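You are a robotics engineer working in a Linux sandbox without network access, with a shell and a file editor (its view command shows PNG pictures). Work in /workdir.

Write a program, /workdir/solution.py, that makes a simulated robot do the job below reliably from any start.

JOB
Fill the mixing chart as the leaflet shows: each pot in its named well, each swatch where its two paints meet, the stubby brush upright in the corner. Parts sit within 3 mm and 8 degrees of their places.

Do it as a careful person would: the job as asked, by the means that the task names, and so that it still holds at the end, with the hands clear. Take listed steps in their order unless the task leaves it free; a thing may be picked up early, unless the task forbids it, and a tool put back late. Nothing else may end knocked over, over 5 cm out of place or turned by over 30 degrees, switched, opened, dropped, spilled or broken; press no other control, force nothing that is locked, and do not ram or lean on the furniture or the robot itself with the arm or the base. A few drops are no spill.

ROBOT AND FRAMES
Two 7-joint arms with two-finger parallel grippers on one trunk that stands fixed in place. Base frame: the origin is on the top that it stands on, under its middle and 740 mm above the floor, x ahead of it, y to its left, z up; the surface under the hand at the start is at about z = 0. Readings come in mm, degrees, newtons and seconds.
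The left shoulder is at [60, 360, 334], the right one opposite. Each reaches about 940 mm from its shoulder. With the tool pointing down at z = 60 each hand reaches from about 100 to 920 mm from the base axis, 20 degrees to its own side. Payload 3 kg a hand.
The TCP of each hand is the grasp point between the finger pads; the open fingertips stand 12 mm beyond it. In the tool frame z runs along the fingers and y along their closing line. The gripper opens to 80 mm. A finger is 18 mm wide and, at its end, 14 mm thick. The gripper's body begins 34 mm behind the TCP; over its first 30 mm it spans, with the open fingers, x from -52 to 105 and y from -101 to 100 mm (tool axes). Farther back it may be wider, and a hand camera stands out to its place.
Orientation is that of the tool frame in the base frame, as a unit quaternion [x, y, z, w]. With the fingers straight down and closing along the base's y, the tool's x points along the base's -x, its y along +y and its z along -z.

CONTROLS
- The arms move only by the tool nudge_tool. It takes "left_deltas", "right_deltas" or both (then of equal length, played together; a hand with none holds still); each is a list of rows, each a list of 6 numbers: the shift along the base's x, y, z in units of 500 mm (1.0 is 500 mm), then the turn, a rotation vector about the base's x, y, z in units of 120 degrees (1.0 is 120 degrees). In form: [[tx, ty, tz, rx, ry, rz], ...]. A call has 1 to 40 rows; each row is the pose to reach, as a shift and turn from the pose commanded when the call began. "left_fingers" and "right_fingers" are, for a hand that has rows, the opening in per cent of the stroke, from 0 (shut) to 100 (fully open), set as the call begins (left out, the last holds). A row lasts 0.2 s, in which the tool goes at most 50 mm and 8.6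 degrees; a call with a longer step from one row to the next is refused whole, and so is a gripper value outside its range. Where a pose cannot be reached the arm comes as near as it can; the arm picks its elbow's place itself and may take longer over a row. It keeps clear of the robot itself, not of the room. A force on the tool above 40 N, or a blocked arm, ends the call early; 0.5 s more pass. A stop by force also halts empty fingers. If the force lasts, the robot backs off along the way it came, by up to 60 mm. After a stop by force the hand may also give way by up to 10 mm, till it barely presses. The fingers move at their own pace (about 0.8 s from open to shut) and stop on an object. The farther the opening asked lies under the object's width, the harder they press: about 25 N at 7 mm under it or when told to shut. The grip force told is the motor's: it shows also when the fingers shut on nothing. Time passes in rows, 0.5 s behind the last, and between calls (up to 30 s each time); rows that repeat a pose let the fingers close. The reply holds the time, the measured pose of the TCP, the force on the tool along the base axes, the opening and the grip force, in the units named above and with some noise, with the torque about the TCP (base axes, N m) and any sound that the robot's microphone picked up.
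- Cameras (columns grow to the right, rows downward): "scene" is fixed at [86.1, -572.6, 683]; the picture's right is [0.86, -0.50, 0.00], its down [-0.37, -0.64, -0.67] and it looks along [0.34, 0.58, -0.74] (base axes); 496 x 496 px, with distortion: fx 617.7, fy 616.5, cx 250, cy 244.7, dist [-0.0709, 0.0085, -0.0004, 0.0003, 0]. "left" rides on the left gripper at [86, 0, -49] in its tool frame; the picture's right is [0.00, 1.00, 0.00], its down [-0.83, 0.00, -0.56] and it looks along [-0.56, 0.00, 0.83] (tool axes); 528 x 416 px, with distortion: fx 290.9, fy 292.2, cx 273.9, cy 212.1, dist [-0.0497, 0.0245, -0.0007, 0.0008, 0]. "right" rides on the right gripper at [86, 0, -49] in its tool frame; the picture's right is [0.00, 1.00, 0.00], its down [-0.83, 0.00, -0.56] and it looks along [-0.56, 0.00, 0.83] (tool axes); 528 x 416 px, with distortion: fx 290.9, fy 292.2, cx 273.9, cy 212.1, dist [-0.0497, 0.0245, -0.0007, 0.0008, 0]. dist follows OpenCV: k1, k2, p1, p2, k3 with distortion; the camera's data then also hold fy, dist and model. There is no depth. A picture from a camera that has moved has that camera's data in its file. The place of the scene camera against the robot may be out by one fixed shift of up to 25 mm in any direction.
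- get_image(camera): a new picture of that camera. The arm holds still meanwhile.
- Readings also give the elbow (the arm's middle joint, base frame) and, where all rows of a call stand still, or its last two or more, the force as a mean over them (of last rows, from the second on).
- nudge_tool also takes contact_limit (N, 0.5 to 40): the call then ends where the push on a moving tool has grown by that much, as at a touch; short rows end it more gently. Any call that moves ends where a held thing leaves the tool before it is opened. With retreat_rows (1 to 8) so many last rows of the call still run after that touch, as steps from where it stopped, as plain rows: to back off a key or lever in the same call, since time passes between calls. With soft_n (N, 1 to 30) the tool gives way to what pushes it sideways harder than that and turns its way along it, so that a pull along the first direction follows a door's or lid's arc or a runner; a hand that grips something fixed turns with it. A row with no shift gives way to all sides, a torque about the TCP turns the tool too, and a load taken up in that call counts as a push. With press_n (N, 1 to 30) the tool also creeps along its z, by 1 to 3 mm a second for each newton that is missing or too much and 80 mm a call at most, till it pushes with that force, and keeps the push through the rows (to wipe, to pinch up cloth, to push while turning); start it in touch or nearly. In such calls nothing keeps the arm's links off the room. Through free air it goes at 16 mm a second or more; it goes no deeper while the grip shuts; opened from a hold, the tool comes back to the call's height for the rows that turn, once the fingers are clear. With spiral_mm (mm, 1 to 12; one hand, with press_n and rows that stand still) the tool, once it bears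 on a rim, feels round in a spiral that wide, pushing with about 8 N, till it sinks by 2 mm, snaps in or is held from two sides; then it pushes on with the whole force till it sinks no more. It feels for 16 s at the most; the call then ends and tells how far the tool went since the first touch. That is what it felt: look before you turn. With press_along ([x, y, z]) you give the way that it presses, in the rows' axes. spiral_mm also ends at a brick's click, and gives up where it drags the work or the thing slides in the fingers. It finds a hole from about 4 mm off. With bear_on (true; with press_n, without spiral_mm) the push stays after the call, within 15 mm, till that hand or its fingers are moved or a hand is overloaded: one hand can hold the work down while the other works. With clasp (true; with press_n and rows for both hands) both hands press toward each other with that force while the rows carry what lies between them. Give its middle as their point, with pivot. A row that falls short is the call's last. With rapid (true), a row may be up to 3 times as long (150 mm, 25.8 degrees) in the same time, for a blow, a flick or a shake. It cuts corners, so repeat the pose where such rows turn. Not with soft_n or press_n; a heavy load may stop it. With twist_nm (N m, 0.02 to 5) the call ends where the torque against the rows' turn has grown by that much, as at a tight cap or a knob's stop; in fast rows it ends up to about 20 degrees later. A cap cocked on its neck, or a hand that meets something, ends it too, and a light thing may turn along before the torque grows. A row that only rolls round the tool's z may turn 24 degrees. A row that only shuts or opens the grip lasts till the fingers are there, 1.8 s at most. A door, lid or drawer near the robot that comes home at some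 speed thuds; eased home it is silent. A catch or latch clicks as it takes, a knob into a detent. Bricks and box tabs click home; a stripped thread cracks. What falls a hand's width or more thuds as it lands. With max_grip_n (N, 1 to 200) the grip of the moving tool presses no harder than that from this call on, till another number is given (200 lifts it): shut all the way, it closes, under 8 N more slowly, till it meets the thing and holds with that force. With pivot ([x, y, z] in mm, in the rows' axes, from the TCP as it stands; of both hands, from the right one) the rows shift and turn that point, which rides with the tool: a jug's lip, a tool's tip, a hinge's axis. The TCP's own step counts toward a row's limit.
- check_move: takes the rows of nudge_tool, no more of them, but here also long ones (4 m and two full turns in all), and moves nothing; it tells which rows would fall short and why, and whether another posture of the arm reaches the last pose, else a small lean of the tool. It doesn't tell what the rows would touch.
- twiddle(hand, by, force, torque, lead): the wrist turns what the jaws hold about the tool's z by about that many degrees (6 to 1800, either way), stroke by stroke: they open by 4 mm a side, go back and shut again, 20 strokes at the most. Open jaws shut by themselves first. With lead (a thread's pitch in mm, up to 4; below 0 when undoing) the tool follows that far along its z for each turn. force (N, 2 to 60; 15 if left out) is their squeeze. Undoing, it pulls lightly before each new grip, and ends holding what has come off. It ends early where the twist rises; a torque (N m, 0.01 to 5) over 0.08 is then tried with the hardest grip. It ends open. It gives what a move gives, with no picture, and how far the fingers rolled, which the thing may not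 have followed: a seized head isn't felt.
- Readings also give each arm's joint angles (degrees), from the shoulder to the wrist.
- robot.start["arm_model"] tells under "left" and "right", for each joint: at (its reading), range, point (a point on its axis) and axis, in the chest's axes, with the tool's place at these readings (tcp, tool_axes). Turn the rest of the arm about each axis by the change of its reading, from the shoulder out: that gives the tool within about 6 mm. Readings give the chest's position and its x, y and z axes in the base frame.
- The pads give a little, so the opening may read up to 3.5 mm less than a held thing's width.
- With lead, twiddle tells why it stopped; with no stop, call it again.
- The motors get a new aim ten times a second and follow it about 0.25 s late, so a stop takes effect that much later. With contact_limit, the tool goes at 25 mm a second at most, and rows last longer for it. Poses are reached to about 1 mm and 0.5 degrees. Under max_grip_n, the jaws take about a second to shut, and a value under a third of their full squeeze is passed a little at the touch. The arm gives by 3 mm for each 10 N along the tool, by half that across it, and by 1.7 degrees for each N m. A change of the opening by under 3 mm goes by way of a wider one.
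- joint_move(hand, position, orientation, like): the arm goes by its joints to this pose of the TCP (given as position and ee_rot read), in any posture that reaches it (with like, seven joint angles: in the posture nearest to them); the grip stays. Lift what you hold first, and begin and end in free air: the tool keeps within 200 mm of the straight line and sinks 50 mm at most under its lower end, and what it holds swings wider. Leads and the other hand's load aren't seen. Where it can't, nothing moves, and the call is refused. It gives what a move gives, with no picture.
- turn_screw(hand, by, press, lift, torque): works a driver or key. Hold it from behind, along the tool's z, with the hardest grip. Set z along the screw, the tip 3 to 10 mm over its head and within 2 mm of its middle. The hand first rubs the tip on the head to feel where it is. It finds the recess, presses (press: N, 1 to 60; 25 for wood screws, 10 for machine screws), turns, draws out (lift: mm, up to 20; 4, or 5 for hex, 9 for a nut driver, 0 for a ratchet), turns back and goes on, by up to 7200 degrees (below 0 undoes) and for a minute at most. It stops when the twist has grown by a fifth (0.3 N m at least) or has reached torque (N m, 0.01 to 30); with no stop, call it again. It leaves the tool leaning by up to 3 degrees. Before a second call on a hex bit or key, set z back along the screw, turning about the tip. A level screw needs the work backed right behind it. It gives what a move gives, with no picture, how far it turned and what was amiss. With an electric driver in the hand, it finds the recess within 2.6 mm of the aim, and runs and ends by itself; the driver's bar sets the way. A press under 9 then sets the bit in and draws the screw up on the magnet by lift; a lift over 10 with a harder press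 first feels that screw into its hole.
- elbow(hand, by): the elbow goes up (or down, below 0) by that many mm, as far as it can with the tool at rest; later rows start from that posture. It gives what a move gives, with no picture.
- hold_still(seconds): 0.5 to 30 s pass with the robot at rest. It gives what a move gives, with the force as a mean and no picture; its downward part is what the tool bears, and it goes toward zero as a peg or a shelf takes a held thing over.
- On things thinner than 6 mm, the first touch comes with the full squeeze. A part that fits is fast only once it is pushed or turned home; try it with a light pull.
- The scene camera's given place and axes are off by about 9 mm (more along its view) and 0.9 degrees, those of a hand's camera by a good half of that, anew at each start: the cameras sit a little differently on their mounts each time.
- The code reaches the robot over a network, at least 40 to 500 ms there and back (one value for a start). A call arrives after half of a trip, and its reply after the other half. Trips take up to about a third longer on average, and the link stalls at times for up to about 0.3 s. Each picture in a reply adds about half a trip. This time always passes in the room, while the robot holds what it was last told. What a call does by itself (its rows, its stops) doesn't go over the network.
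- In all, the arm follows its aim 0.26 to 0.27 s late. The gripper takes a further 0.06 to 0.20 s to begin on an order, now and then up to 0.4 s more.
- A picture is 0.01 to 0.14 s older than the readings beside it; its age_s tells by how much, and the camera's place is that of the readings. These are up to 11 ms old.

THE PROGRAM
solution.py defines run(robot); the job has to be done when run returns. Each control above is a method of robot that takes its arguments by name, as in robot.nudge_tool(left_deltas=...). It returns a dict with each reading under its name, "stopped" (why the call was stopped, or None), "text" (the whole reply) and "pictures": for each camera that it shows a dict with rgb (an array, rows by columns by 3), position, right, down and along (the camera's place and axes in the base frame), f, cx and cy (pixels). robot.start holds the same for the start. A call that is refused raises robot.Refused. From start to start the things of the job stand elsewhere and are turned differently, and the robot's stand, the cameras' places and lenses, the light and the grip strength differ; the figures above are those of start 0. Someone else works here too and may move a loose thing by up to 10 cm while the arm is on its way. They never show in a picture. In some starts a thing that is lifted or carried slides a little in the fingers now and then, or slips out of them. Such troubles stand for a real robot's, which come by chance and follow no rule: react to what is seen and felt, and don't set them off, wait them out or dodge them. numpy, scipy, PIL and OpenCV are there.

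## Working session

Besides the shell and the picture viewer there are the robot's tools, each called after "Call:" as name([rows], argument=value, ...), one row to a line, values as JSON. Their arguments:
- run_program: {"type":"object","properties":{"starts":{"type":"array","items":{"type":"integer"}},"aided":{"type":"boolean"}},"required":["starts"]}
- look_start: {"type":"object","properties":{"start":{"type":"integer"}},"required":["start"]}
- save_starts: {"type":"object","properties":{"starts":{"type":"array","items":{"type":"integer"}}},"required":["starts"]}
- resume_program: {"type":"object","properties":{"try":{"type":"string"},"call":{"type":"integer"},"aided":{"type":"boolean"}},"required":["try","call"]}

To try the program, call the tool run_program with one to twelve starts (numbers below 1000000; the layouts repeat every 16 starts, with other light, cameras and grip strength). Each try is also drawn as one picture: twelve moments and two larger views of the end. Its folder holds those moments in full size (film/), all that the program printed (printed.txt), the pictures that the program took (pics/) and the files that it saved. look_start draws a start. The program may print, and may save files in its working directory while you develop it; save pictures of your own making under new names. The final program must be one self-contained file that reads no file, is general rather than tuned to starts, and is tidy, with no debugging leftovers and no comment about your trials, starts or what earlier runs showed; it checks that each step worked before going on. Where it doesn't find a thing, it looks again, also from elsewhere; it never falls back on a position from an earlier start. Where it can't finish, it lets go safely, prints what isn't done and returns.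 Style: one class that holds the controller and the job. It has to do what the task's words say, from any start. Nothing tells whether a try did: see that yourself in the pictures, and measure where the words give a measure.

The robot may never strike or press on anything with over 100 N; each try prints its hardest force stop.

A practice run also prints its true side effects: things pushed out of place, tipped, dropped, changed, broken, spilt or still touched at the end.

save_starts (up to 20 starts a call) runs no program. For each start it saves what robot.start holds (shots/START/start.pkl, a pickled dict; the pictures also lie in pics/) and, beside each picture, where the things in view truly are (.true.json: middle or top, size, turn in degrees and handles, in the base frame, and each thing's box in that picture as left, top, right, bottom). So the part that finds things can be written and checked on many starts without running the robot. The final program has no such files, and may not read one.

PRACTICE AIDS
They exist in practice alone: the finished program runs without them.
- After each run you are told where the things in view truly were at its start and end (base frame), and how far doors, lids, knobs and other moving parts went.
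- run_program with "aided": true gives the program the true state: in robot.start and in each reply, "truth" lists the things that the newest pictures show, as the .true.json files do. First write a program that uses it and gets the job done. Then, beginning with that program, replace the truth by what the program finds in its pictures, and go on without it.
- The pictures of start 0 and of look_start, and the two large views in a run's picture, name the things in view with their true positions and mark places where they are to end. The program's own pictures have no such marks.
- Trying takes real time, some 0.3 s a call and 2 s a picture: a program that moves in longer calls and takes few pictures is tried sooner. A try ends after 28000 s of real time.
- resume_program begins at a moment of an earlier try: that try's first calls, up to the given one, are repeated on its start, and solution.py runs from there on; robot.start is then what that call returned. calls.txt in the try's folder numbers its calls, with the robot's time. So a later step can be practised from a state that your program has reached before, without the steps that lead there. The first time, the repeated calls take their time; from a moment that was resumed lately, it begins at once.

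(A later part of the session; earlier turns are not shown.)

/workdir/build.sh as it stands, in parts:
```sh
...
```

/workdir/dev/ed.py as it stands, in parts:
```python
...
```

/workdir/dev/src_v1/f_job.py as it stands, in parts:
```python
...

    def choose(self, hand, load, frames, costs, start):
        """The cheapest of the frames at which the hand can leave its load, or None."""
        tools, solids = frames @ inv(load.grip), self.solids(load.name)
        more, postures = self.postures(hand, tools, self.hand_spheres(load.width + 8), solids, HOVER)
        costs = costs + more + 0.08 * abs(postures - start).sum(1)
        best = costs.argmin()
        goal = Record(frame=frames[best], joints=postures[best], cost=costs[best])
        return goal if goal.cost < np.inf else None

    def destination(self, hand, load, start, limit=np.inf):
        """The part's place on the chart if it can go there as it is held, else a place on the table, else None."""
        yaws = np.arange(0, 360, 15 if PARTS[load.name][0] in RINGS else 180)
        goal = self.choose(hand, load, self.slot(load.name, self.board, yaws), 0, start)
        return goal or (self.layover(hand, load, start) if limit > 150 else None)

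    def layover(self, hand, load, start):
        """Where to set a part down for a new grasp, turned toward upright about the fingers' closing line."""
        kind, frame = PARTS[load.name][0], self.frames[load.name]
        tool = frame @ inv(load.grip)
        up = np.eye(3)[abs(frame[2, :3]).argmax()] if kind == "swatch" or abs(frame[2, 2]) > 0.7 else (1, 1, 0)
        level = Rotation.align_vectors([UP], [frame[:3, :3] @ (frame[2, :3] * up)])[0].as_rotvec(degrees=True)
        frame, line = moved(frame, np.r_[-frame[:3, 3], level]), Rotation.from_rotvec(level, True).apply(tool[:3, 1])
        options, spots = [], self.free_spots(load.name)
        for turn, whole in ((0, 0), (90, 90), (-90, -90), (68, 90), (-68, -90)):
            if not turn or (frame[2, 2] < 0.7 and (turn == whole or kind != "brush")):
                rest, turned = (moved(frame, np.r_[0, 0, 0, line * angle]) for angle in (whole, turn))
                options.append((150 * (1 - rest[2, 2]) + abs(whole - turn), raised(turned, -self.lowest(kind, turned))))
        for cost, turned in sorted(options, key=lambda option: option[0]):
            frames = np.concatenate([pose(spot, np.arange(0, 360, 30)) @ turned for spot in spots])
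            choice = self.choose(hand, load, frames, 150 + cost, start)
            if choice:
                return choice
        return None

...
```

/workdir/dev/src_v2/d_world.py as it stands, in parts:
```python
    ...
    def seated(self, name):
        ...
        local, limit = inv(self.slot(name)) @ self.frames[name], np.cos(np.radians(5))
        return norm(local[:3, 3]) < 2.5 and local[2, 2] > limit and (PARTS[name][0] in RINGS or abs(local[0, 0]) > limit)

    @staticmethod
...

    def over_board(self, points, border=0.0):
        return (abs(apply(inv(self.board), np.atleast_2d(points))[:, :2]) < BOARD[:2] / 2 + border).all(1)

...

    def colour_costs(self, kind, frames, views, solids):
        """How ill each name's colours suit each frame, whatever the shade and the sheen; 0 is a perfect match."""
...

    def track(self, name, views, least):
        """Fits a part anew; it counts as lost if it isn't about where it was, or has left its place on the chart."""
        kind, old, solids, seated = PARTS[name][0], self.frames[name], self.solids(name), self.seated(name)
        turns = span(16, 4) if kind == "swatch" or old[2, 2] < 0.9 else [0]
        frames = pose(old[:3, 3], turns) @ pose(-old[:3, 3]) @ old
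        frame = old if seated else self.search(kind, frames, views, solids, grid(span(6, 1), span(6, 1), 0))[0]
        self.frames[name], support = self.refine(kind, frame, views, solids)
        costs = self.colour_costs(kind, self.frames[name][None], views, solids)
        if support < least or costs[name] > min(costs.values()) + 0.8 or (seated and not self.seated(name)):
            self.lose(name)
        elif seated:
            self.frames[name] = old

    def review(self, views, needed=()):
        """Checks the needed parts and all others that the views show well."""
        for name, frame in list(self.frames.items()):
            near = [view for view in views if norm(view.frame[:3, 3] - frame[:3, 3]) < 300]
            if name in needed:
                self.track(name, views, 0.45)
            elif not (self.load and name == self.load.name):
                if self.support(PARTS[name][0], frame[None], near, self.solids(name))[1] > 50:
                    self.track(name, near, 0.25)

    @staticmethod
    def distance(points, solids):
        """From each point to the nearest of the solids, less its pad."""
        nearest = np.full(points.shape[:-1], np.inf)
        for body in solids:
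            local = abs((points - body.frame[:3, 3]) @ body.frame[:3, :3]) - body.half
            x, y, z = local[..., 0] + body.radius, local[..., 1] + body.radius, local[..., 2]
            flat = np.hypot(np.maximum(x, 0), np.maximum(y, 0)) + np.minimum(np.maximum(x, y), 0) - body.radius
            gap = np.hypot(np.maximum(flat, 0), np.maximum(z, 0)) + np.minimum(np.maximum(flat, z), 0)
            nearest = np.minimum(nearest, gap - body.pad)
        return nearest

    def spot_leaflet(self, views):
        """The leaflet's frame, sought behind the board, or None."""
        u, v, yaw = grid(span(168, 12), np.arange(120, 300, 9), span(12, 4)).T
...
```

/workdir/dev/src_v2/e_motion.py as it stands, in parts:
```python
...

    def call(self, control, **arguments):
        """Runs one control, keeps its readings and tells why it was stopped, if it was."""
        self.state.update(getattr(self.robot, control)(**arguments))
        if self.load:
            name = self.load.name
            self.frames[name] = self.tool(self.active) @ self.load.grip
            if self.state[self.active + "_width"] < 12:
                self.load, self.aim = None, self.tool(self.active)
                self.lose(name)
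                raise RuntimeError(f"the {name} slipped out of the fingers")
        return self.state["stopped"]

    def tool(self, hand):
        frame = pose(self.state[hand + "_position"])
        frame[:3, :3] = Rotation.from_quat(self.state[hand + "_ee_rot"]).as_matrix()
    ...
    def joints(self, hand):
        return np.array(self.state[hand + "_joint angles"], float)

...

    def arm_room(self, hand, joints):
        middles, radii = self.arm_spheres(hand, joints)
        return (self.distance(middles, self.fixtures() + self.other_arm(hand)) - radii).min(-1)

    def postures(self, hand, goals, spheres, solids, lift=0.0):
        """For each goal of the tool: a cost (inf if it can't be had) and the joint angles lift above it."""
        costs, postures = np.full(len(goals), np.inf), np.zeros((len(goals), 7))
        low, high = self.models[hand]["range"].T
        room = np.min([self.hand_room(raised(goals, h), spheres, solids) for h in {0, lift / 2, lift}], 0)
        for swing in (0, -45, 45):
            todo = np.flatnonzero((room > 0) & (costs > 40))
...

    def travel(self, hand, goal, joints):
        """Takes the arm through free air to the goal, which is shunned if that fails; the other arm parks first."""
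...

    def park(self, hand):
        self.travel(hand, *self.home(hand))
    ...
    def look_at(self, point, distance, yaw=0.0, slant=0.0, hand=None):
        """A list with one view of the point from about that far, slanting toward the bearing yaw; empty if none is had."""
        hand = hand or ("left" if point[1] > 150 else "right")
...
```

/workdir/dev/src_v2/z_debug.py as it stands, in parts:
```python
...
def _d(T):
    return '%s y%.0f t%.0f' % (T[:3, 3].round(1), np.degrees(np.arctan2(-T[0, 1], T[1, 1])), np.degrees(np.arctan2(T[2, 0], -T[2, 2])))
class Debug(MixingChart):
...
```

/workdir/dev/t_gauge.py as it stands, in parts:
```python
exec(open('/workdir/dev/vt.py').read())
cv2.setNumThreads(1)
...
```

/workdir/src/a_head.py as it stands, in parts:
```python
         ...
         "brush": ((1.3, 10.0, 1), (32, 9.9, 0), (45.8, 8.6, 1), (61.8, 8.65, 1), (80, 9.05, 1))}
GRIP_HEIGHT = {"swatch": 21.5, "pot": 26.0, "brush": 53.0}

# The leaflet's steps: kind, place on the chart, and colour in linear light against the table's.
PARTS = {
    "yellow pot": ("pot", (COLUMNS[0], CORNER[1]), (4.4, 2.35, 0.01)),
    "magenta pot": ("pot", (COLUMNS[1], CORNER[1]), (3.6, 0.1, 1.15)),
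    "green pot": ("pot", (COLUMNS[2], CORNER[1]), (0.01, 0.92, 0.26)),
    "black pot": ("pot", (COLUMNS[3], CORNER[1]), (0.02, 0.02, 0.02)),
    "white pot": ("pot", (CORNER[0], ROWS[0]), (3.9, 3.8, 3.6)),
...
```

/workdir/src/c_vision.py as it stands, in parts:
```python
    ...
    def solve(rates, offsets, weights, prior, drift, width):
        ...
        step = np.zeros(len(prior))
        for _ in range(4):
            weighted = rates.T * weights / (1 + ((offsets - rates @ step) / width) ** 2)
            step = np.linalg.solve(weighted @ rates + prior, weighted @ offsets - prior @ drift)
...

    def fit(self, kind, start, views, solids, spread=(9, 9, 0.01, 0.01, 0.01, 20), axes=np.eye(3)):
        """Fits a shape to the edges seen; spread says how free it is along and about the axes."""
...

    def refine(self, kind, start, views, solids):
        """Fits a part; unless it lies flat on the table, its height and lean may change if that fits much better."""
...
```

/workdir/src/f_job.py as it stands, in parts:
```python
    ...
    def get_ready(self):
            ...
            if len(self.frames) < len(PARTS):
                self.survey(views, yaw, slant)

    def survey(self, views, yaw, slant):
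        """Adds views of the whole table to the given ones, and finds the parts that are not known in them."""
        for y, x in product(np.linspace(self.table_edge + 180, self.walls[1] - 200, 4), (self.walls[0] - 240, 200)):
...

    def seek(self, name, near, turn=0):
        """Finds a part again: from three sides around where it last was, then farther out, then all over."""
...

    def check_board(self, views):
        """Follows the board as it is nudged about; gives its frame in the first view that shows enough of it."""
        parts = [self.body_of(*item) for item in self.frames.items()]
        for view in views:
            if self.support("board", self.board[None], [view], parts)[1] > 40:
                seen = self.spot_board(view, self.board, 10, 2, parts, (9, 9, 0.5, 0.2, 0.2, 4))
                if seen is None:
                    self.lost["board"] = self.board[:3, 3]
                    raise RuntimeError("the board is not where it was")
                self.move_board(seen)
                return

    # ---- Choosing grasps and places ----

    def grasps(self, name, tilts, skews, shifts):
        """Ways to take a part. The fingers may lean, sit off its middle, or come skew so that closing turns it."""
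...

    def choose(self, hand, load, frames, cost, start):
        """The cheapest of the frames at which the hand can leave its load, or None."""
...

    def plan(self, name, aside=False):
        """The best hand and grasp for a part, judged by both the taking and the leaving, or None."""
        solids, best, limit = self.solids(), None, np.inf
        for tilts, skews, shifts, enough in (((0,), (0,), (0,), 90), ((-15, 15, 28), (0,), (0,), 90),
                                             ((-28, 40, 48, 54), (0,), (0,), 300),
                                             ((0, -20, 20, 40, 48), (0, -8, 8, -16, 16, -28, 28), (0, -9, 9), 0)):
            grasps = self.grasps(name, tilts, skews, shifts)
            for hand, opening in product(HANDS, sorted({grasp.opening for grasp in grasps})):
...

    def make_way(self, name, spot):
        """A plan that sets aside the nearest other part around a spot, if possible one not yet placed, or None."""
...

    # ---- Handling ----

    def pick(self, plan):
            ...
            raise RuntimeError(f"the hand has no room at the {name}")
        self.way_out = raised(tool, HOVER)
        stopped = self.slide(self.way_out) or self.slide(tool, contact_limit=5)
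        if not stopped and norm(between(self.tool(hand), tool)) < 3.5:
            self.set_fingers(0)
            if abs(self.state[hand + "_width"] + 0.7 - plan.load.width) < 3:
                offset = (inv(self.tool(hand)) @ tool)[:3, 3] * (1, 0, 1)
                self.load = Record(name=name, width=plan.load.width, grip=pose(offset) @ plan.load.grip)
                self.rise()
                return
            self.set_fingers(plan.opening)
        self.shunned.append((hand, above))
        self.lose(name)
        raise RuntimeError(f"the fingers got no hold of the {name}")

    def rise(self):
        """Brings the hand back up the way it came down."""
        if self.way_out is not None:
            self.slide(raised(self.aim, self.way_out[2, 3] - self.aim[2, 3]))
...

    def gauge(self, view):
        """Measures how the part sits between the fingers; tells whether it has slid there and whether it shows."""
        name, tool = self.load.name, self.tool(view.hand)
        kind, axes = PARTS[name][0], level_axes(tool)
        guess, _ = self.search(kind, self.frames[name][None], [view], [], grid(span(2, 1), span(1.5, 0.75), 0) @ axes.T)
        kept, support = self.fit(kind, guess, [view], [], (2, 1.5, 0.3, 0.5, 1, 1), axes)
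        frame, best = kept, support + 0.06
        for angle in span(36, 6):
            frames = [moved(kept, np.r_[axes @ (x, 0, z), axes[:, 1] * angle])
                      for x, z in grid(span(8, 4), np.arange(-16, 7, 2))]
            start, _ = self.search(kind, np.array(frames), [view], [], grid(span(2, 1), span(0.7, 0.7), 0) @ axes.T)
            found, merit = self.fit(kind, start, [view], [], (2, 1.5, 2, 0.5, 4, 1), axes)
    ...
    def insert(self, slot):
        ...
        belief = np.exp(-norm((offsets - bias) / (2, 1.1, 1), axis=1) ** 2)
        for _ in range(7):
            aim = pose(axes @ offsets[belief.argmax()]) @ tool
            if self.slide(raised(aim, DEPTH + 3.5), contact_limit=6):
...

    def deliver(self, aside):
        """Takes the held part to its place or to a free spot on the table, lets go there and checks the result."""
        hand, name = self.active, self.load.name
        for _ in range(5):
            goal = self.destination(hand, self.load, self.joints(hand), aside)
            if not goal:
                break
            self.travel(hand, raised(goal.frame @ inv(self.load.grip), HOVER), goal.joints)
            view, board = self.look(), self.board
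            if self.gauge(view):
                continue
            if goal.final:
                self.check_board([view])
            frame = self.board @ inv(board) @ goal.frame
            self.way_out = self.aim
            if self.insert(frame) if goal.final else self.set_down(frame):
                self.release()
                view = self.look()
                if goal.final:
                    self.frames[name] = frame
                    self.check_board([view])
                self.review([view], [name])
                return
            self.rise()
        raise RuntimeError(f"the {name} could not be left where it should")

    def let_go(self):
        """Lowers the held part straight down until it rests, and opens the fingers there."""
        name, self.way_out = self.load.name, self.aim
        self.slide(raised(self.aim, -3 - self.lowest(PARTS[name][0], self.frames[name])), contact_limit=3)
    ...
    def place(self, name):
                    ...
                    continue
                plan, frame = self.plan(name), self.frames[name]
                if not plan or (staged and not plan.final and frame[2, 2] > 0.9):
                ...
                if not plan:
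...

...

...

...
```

```bash
cd /workdir; cat > /tmp/e1.py <<'EOF'
exec(open('/workdir/dev/ed.py').read())

# ---- motion
cut(M, "    def call(self, control", "    def tool(self, hand)", '''    def call(self, control, **arguments):
        """Runs one control, keeps its readings and tells why it was stopped, if it was."""
        self.state.update(getattr(self.robot, control)(**arguments))
        if self.load:
            name, width = self.load.name, self.load.width
            self.frames[name] = self.tool(self.active) @ self.load.grip
            if self.state[self.active + "_width"] < 12:
                self.load, self.aim = None, self.tool(self.active)
                self.lose(name)
                self.set_fingers(width)
                raise RuntimeError(f"the {name} slipped out of the fingers")
        return self.state["stopped"]

''')
cut(M, "    def arm_room(self", "    def postures(self", '''    def arm_room(self, hand, joints):
        """The arm's distance from the room and the other arm, or the hand's from the zones around the arms' feet."""
        middles, radii = self.arm_spheres(hand, joints)
        zones = [solid(pose(model["point"][0] * (1, 1, 0)), (2 * radius, 2 * radius, 2 * top), radius)
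                 for side, model in self.models.items() for radius, top in [(109, 147), (100, 400)][:1 + (side != hand)]]
        guards = np.array([(0, -80, -60), (0, 0, -60), (0, 80, -60), (86, 0, -49)]), np.array([50, 50, 50, 3])
        return np.minimum((self.distance(middles, self.fixtures() + self.other_arm(hand)) - radii).min(-1),
                          self.hand_room(self.forward(hand, joints)[0], guards, zones))

''')
cut(M, "    def travel(self", "    def park(self", '''    def follow(self, hand, goal, joints):
        """Goes to the goal by a clear route, and by another one where the robot refuses a leg."""
        barred = set()
        for _ in range(4):
            origin = self.joints(hand)
            for node, target in self.route(hand, goal, joints, barred):
                legs = np.linspace(self.joints(hand), target, int(abs(target - self.joints(hand))[:6].max() / 55) + 2)
                frames = self.forward(hand, legs)[0]
                frames[-1] = goal if node == 1 else frames[-1]
                try:
                    for frame, like in zip(frames[1:], legs[1:]):
                        self.swing(hand, frame, like)
                except self.robot.Refused:
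                    barred = barred | {(0, node)} if (self.joints(hand) == origin).all() else set()
                    break
            else:
                return
        raise RuntimeError(f"the {hand} arm refuses the way")

    def travel(self, hand, goal, joints):
        """Takes the arm through free air to the goal, which is shunned if that fails; the other arm parks first."""
        if self.active not in (None, hand):
            self.park(self.active)
        self.active, load = hand, self.load
        try:
            self.follow(hand, goal, joints)
        except RuntimeError:
            if self.load is load:
                self.shunned.append((hand, goal))
            raise

''')

# ---- world
sub(W, '''    def over_board(self''', '''    def settled(self, kind, frame):
        """The frame in which a part comes to rest on the table from there."""
        up = np.eye(3)[abs(frame[2, :3]).argmax()] if kind == "swatch" or abs(frame[2, 2]) > 0.7 else (1, 1, 0)
        turn = Rotation.align_vectors([UP], [frame[:3, :3] @ (frame[2, :3] * up)])[0].as_rotvec(degrees=True)
        frame = moved(frame, np.r_[0, 0, 0, turn])
        return raised(frame, -self.lowest(kind, frame))

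    def over_board(self''')
sub(W, '''        return norm(local[:3, 3]) < 2.5 and local[2, 2] > limit and (PARTS[name][0] in RINGS or abs(local[0, 0]) > limit)
''', '''        square = PARTS[name][0] in RINGS or abs(local[0, 0]) > limit
        return norm(local[:3, 3]) < 2.5 and local[2, 2] > limit and square

    def vacant(self, name):
        """Whether no other part lies in or across a part's place."""
        others = [self.body_of(other, frame) for other, frame in self.frames.items() if other != name]
        return self.distance(apply(self.slot(name), self.skins[PARTS[name][0]][0] * 0.9), others).min() > 0
''')
cut(W, "    def track(self", "    @staticmethod\n    def distance", '''    def track(self, name, views, least):
        """Fits a part anew; it counts as lost if it isn't about where it was, or has left its place on the chart."""
        kind, old, solids, seated = PARTS[name][0], self.frames[name], self.solids(name), self.seated(name)
        turns = span(16, 4) if kind == "swatch" or old[2, 2] < 0.9 else [0]
        frames = pose(old[:3, 3], turns) @ pose(-old[:3, 3]) @ old
        frame = old if seated else self.search(kind, frames, views, solids, grid(span(6, 1), span(6, 1), 0))[0]
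        self.frames[name], support = self.refine(kind, frame, views, solids)
        if support < least or (seated and not self.seated(name)):
            self.lose(name)
        elif seated:
            self.frames[name] = old

    def review(self, views, needed=(), least=0.45):
        """Checks the needed parts, and all loose ones that the views show well."""
        for name, frame in list(self.frames.items()):
            near = [view for view in views if norm(view.frame[:3, 3] - frame[:3, 3]) < 300]
            if name in needed:
                self.track(name, views, least)
            elif not self.seated(name):
                if self.support(PARTS[name][0], frame[None], near, self.solids(name))[1] > 50:
                    self.track(name, near, 0.25)

    def sort_names(self, views):
        """Deals out the names of the known parts anew if their colours, taken together, clearly ask for it."""
        solids = {name: self.solids(name) for name in self.frames}
        for kind in SIZE:
            names = [name for name in self.frames if PARTS[name][0] == kind]
            frames, table = [self.frames[name] for name in names], []
            for name, frame in zip(names, frames):
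                seen = self.views_of(frame[:3, 3] + UP * 20, views, solids[name], 3)
                costs = self.colour_costs(kind, frame[None], seen, solids[name])
                table.append([costs[other].item() for other in names])
            if names:
                table = np.array(table) - 0.5 * np.eye(len(names))
                self.frames.update({names[j]: frames[i] for i, j in zip(*linear_sum_assignment(table))})

''')

# ---- job
cut(J, "    def check_board(self", "    # ---- Choosing", '''    def check_board(self, views):
        """Follows the board as it is nudged about, and brings the views that show it into line with each other."""
        parts = [self.body_of(*item) for item in self.frames.items()]
        sightings = [(view, self.spot_board(view, self.board, 10, 2, parts, (9, 9, 0.5, 0.2, 0.2, 4)))
                     for view in views if self.support("board", self.board[None], [view], parts)[1] > 40]
        found = [(view, seen) for view, seen in sightings if seen is not None]
        if sightings and not found:
            self.lost["board"] = self.board[:3, 3]
            raise RuntimeError("the board is not where it was")
        if found:
            self.move_board(found[0][1])
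        for view, seen in found[1:]:
            view.frame = found[0][1] @ inv(seen) @ view.frame

''')
cut(J, "    def grasps(self", "    def choose(self", '''    def closing_lines(self, name):
        """The directions along which the fingers can close on a part, each with the part's width there."""
        kind, frame = PARTS[name][0], self.frames[name]
        size, axes = SIZE[kind], frame[:3, :3]
        if kind == "swatch":
            return [(axes[:, i] * side, size[i]) for i, side in product(range(3), (-1, 1)) if abs(axes[2, i]) < 0.72]
        if abs(frame[2, 2]) > 0.95:
            return [(line, size[0]) for line in (frame @ pose(yaw=np.arange(0, 360, 15)))[:, :3, 0]]
        return [(unit(np.cross(axes[:, 2], UP)) * side, size[0]) for side in (-1, 1)]

    def grasp_point(self, name, tilt):
        """Where the TCP takes a part: with the fingertips clear of what it lies on, and of the board once it sits."""
        kind, frame = PARTS[name][0], self.frames[name]
        upright, bottom = frame[2, 2] > 0.8, self.lowest(kind, frame)
        point = frame[:3, 3] + frame[:3, 2] * (GRIP_HEIGHT[kind] - SIZE[kind][2] / 2) * (upright or kind == "brush")
        floor = max(bottom + upright * (DEPTH - 1), BOARD[2] - 1 if self.over_board(point, 5) else 0)
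        tips = 12 * np.cos(np.radians(tilt)) + 9 * np.sin(np.radians(abs(tilt)))
        point[2] = max(point[2], floor + tips + 2.5, 2 * frame[2, 3] - bottom - 27)
        return point

    def grasps(self, name, tilts, skews, shifts):
        """Ways to take a part. The fingers may lean, sit off its middle, or come askew so that closing turns it."""
        kind, frame, options = PARTS[name][0], self.frames[name], []
        standing = kind in RINGS and abs(frame[2, 2]) > 0.95
        points = {tilt: self.grasp_point(name, tilt) for tilt in tilts}
        for line, width in self.closing_lines(name):
            fingers, slope = unit(line * line[2] - UP), np.degrees(np.arcsin(line[2]))
            axes = pose()
            axes[:3, :3] = np.c_[np.cross(line, fingers), line, fingers]
            length = norm(axes[:3, 0] @ frame[:3, :3] * SIZE[kind])
            turns = [(skew, 0) for skew in skews if abs(skew) <= 0.75 * length * (not standing)]
            turns += [(0, slope)] * int(abs(slope) > 6)
            offsets = np.unique(np.clip(shifts, *max(length / 2 - 11, 4.5) * np.array([-1, 1])))
            lifts = (0, 5) if standing and len(shifts) > 1 else (0,)
            for tilt, (skew, roll), shift, lift in product(tilts, turns, offsets, lifts):
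                square = pose(points[tilt] + UP * lift) @ axes @ pose((shift, 0, 0))
                load = Record(name=name, width=width, grip=inv(square @ pose(pitch=tilt)) @ frame, square=True)
                cost = 0.5 * abs(tilt) + 0.7 * abs(slope) + 0.3 * abs(roll) + 2 * (abs(skew) + abs(shift) + lift)
                options.append(Record(tool=square @ pose(roll=roll) @ pose(yaw=skew, pitch=tilt), load=load,
                                      opening=width + 16 + 10 * bool(skew), cost=cost))
        return options

    def free_spots(self, hand, name):
        """Open places on the table, near a part and in easy reach, where it could be taken up again in any way."""
        points, solids, spots = self.table_points(30), self.solids(name)[1:], []
        feet = {side: norm((points - model["point"][0])[:, :2], axis=1) for side, model in self.models.items()}
        merit = 3 * np.minimum(self.distance(points + UP * 10, solids), 65)
        merit += np.minimum(self.distance(points + UP * 70, solids), 150)
        merit += np.minimum(points[:, 1] - self.table_edge, 100) + np.minimum(points[:, 0], 220)
        merit += np.minimum(np.minimum(*feet.values()), 260) - np.maximum(feet[hand], 560)
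        merit -= 0.1 * norm(points - self.frames[name][:3, 3], axis=1)
        for _ in range(4):
            spots.append(points[merit.argmax()])
            merit[norm(points - spots[-1], axis=1) < 65] = -np.inf
        return spots

''')
cut(J, "    def choose(self", "    def plan(self", '''    def choose(self, hand, load, frames, costs, start):
        """The cheapest of the frames at which the hand can leave its load, or None."""
        tools, solids = frames @ inv(load.grip), self.solids(load.name)
        strains, postures = self.postures(hand, tools, self.hand_spheres(load.width + 8), solids, HOVER)
        totals = costs + strains + 0.08 * abs(postures - start).sum(1)
        best = totals.argmin()
        goal = Record(frame=frames[best], joints=postures[best], cost=totals[best], final=not np.any(costs))
        return goal if goal.cost < np.inf else None

    def layover(self, hand, load, start):
        """Where to set a part down for a new grasp, turned toward upright about the fingers' closing line."""
        kind = PARTS[load.name][0]
        frame = self.settled(kind, pose(-self.frames[load.name][:3, 3]) @ self.frames[load.name])
        line, options = (frame @ inv(load.grip))[:3, 1], []
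        for turn, whole in ((0, 0), (90, 90), (-90, -90), (68, 90), (-68, -90)):
            if not turn or (frame[2, 2] < 0.7 and load.square and (turn == whole or kind != "brush")):
                rest, turned = (moved(frame, np.r_[0, 0, 0, line * angle]) for angle in (whole, turn))
                options.append((150 * (1 - rest[2, 2]) + abs(whole - turn), raised(turned, -self.lowest(kind, turned))))
        spots, yaws = self.free_spots(hand, load.name), np.arange(0, 360, 30)
        for cost, turned in sorted(options, key=lambda option: option[0]):
            frames = np.concatenate([pose(spot, yaws) @ turned for spot in spots])
            choice = self.choose(hand, load, frames, 150 + cost + 12 * np.arange(len(spots)).repeat(len(yaws)), start)
            if choice:
                return choice
        return None

    def destination(self, hand, load, start, aside, limit=np.inf):
        """The part's place on the chart if it can go there as it is held, else a place on the table, else None."""
        yaws = np.arange(0, 360, 15 if PARTS[load.name][0] in RINGS else 180)
        goal = None if aside or not load.square else self.choose(hand, load, self.slot(load.name, yaws), 0, start)
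        return goal or (self.layover(hand, load, start) if limit > 150 else None)

''')
sub(J, '''        for tilts, skews, shifts, enough in (((0,), (0,), (0,), 90), ((-15, 15, 28), (0,), (0,), 90),
                                             ((-28, 40, 48, 54), (0,), (0,), 300),
                                             ((0, -20, 20, 40, 48), (0, -8, 8, -16, 16, -28, 28), (0, -9, 9), 0)):
''', '''        for tilts, skews, shifts, enough in GRASPS:
''')
sub(H, '''GRIP_HEIGHT = {"swatch": 21.5, "pot": 26.0, "brush": 53.0}
''', '''GRIP_HEIGHT = {"swatch": 21.5, "pot": 26.0, "brush": 53.0}

# Rounds of ever more awkward grasps: tilts, skews and shifts of the fingers, and the cost that ends the search.
GRASPS = (((0,), (0,), (0,), 90),
          ((-15, 15, 28), (0,), (0,), 90),
          ((-28, 40, 48, 54), (0,), (0,), 300),
          ((0, -20, 20, 40, 48, 54, 60), (0, -8, 8, -16, 16, -28, 28), (0, -9, 9), 0))
''')
cut(J, "    def make_way(self", "    # ---- Handling", '''    def make_way(self, name, spot, seated):
        """A plan that sets aside the nearest other part around a spot, or None; placed ones only if seated is set."""
        gaps = {other: norm(frame[:2, 3] - spot[:2]) + 45 * self.seated(other)
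                for other, frame in self.frames.items() if other != name and (seated or not self.seated(other))}
        plans = (self.plan(other, aside=True) for other in sorted(gaps, key=gaps.get) if gaps[other] < 125)
        return next(filter(None, plans), None)

    def next_step(self, name, staged):
        """A plan for the part itself, or for another that is in its way, or None."""
        place = self.slot(name)[:3, 3]
        if not self.vacant(name):
            return self.make_way(name, place, False)
        plan = self.plan(name)
        if not plan:
            return self.make_way(name, self.frames[name][:3, 3], self.over_board(self.frames[name][:3, 3]))
        return staged and not plan.final and self.make_way(name, place, False) or plan

''')
cut(J, "        self.way_out = raised(tool, HOVER)", "    def rise(self", '''        self.way_out = raised(tool, HOVER)
        stopped = self.slide(self.way_out) or self.slide(tool, contact_limit=5)
        if not stopped and norm(between(self.tool(hand), tool)) < 3.5:
            self.set_fingers(0)
            width, held = self.state[hand + "_width"] + 0.7, inv(self.tool(hand))
            if -5.5 < width - plan.load.width < 9:
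                square = width < plan.load.width + 1.5
                grip = pose((held @ tool)[:3, 3] * (1, 0, 1)) @ plan.load.grip if square else held @ self.frames[name]
                self.load = Record(name=name, width=max(width, plan.load.width), grip=grip, square=square)
                self.rise()
                return
            self.set_fingers(width + 8)
        self.shunned.append((hand, above))
        self.lose(name)
        raise RuntimeError(f"the fingers got no hold of the {name}")

''')
sub(J, "        for _ in range(7):\n            aim =", "        for _ in range(4):\n            aim =")
cut(J, "    def deliver(self", "    def let_go(self", '''    def deliver(self, aside):
        """Takes the held part to its place or to a free spot on the table, lets go there and checks the result."""
        hand, name, misses = self.active, self.load.name, 0
        for _ in range(6):
            goal = self.destination(hand, self.load, self.joints(hand), aside or misses > 1)
            if not goal:
                break
            self.travel(hand, raised(goal.frame @ inv(self.load.grip), HOVER), goal.joints)
            view, board = self.look(), self.board
            slid, shows = self.gauge(view)
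            if slid or (goal.final and not shows):
                aside = aside or not shows
                continue
            if goal.final:
                self.check_board([view])
            frame, self.way_out = self.board @ inv(board) @ goal.frame, self.aim
            if self.insert(frame) if goal.final else self.set_down(frame):
                self.release()
                self.frames[name] = frame if goal.final else self.settled(PARTS[name][0], self.frames[name])
                view = self.look()
                if goal.final:
                    self.check_board([view])
                self.review([view], [name])
                return
            misses += 1
            self.rise()
        raise RuntimeError(f"the {name} could not be left where it should")

''')
sub(J, '''                plan, frame = self.plan(name), self.frames[name]
                if not plan or (staged and not plan.final and frame[2, 2] > 0.9):
                    plan = self.make_way(name, (self.slot(name) if plan else frame)[:3, 3]) or plan
                if not plan:
                    return
''', '''                frame, plan = self.frames[name], self.next_step(name, staged and self.frames[name][2, 2] > 0.9)
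                if not plan:
                    return
''')
cut(J, "    def inspect(self", "    @staticmethod\n    def report", '''    def inspect(self):
        """Looks over the whole chart from three sides and checks each part that is taken to be in its place."""
        views = []
        for yaw, slant in ((0, 5), (60, 25), (-60, 25)):
            views += self.look_at(self.board[:3, 3], 270, yaw, slant)
        self.check_board(views)
        self.review(views, [name for name in PARTS if self.seated(name)], 0.3)
        self.sort_names(views)

''')
sub(J, '''                self.survey(views, yaw, slant)

''', '''                self.survey(views, yaw, slant)
        self.sort_names(views)

''')

# ---- debug
cut(D, "    def colour_costs(self", "    def refine(self", "")
cut(D, "    def track(self", "    def fit(self", '''    def track(self, name, views, least):
        old = self.frames[name]; seated = self.seated(name); super().track(name, views, least)
        self.log('TRACK' if least > .26 else '  track', name, 'seated' if seated else 'loose', 'ok' if name in self.frames else 'LOST', between(old, self.ref[0]), 'sup %.2f' % self.ref[1])
    def sort_names(self, views):
        old = dict(self.frames); super().sort_names(views)
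        ch = [n for n in old if old[n] is not self.frames[n]]
        self.log('NAMES', ch)
        if ch: self.events.append('renamed %s' % ch)
''')
cut(D, "    def gauge(self", "    def seek(self", '''    def gauge(self, view):
        old = self.frames[self.load.name]; A = np.kron(np.eye(2), level_axes(self.tool(view.hand))); r = super().gauge(view)
        new = self.frames[self.load.name]
        self.log('GAUGE', self.load.name, 'SLID' if r[0] else 'ok' if r[1] else 'UNSEEN', (between(old, new) @ A).round(1), '%.2f' % self.support(PARTS[self.load.name][0], new[None], [view], [])[0].item())
        if r != (False, True): self.events.append('%d:%s' % (self.n, 'slid' if r[0] else 'unseen'))
        return r
    def pick(self, plan):
        if self.n > 2200: raise SystemError('too many calls')
        super().pick(plan)
        if not self.load.square: self.events.append('%d:rough' % self.n)
''')
EOF
python3 /tmp/e1.py && ./build.sh && awk 'length>120{print FILENAME": "FNR": "length}' src/[a-y]_*.py
```

```text
1414 ../solution.py
src/e_motion.py: 108: 121
src/e_motion.py: 251: 123
```

```bash
cd /workdir; cat > /tmp/e2.py <<'EOF'
exec(open('/workdir/dev/ed.py').read())
cut(W, "    def sort_names(self", "    @staticmethod\n    def distance", '''    def sort_names(self, views):
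        """Deals out the names of the known parts anew where their colours, taken together, clearly ask for it."""
        table = np.full((len(self.frames), len(PARTS)), 99.0)
        for row, (name, frame) in zip(table, self.frames.items()):
            solids = self.solids(name)
            seen = self.views_of(frame[:3, 3] + UP * 20, views, solids, 3)
            for other, cost in self.colour_costs(PARTS[name][0], frame[None], seen, solids).items():
                row[list(PARTS).index(other)] = cost.item() - 0.5 * (other == name)
        self.frames = dict(zip((list(PARTS)[i] for i in linear_sum_assignment(table)[1]), self.frames.values()))

''')
sub(D, "ch = [n for n in old if old[n] is not self.frames[n]]", "ch = [n for n in old if old[n] is not self.frames.get(n)]")
sub(M, '''        """A list with one view of the point from about that far, slanting toward the bearing yaw; empty if none is had."""''',
 '''        """A list with one view of the point from about that far, slanting toward the bearing yaw, or an empty one."""''')
sub(M, '''        zones = [solid(pose(model["point"][0] * (1, 1, 0)), (2 * radius, 2 * radius, 2 * top), radius)
                 for side, model in self.models.items() for radius, top in [(109, 147), (100, 400)][:1 + (side != hand)]]
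''', '''        zones = [solid(pose(model["point"][0] * (1, 1, 0)), (2 * radius, 2 * radius, 2 * top), radius)
                 for side, model in self.models.items() for radius, top in ((109, 147), (100, 400 * (side != hand)))]
''')
EOF
python3 /tmp/e2.py && ./build.sh && awk 'length>120{print FILENAME": "FNR": "length}' src/[a-y]_*.py
cat > dev/t_plan.py <<'EOF'
exec(open('/workdir/dev/vt.py').read())
cv2.setNumThreads(1)
def desc(T):
    tilt=np.degrees(np.arctan2(T[2,0],-T[2,2])); return 'y%.0f t%.0f'%(np.degrees(np.arctan2(-T[0,1],T[1,1])),tilt)
for s in map(int,sys.argv[1:]):
    st=pickle.load(open(f'/workdir/shots/{s}/start.pkl','rb')); J=MixingChart(Record(start=st))
    J.board,J.fix,(J.leaflet,J.walls,J.table_edge),J.frames=pickle.load(open(f'/workdir/dev/world{s}.pkl','rb'))
    def put(h,q):
        F=J.forward(h,q[None])[0][0]; J.state[h+'_joint angles']=q; J.state[h+'_position']=F[:3,3]; J.state[h+'_ee_rot']=Rotation.from_matrix(F[:3,:3]).as_quat(); J.state[h+'_width']=30
    for h in HANDS: put(h,J.home(h)[1])
    t0=time.time(); vias=0; picks=0
    for n in PARTS:
        staged=False
        for k in range(5):
            if J.seated(n): break
            t=time.time(); p=J.next_step(n,staged)
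            if not p: print(s,n,J.frames[n][:3,3],'NO PLAN'); break
            h=p.hand; m=p.load.name; picks+=1
            if J.active not in (None,h): put(J.active,J.home(J.active)[1])
            J.active=h
            try:
                r1=J.route(h,raised(p.tool,HOVER),p.joints,set()); put(h,p.joints); J.load=p.load
                g=J.destination(h,p.load,p.joints,p.aside)
                r2=J.route(h,raised(g.frame@inv(p.load.grip),HOVER),g.joints,set())
            except RuntimeError as e: print(s,n,e); r1=r2=[]
            put(h,g.joints); J.load=None; vias+=len(r1)+len(r2)-2
            if p.cost>14.5 or not g.final: print(s,m.ljust(17),J.frames[m][:3,3].round(),h,desc(p.tool),'z%.0f'%p.tool[2,3],'w',p.opening,'cost %.0f'%p.cost,'slot' if g.final else g.frame[:3,3].round(),len(r1),len(r2),'%.1fs'%(time.time()-t))
            J.frames[m]=g.frame; staged=not g.final
    print(s,'total %.0f s'%(time.time()-t0),'vias',vias,'picks',picks,flush=True)
EOF
export OMP_NUM_THREADS=1; (python3 dev/t_plan.py 0 1 2 3 4 5 6 7 > /tmp/pa.txt 2>&1 &  python3 dev/t_plan.py 8 9 10 11 12 13 14 15 > /tmp/pb.txt 2>&1; wait); cat /tmp/pa.txt /tmp/pb.txt
```

```text
1410 ../solution.py
Still running in the background as job /tmp/bash_jobs.1000/76db46812385 (pid 4130).
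```

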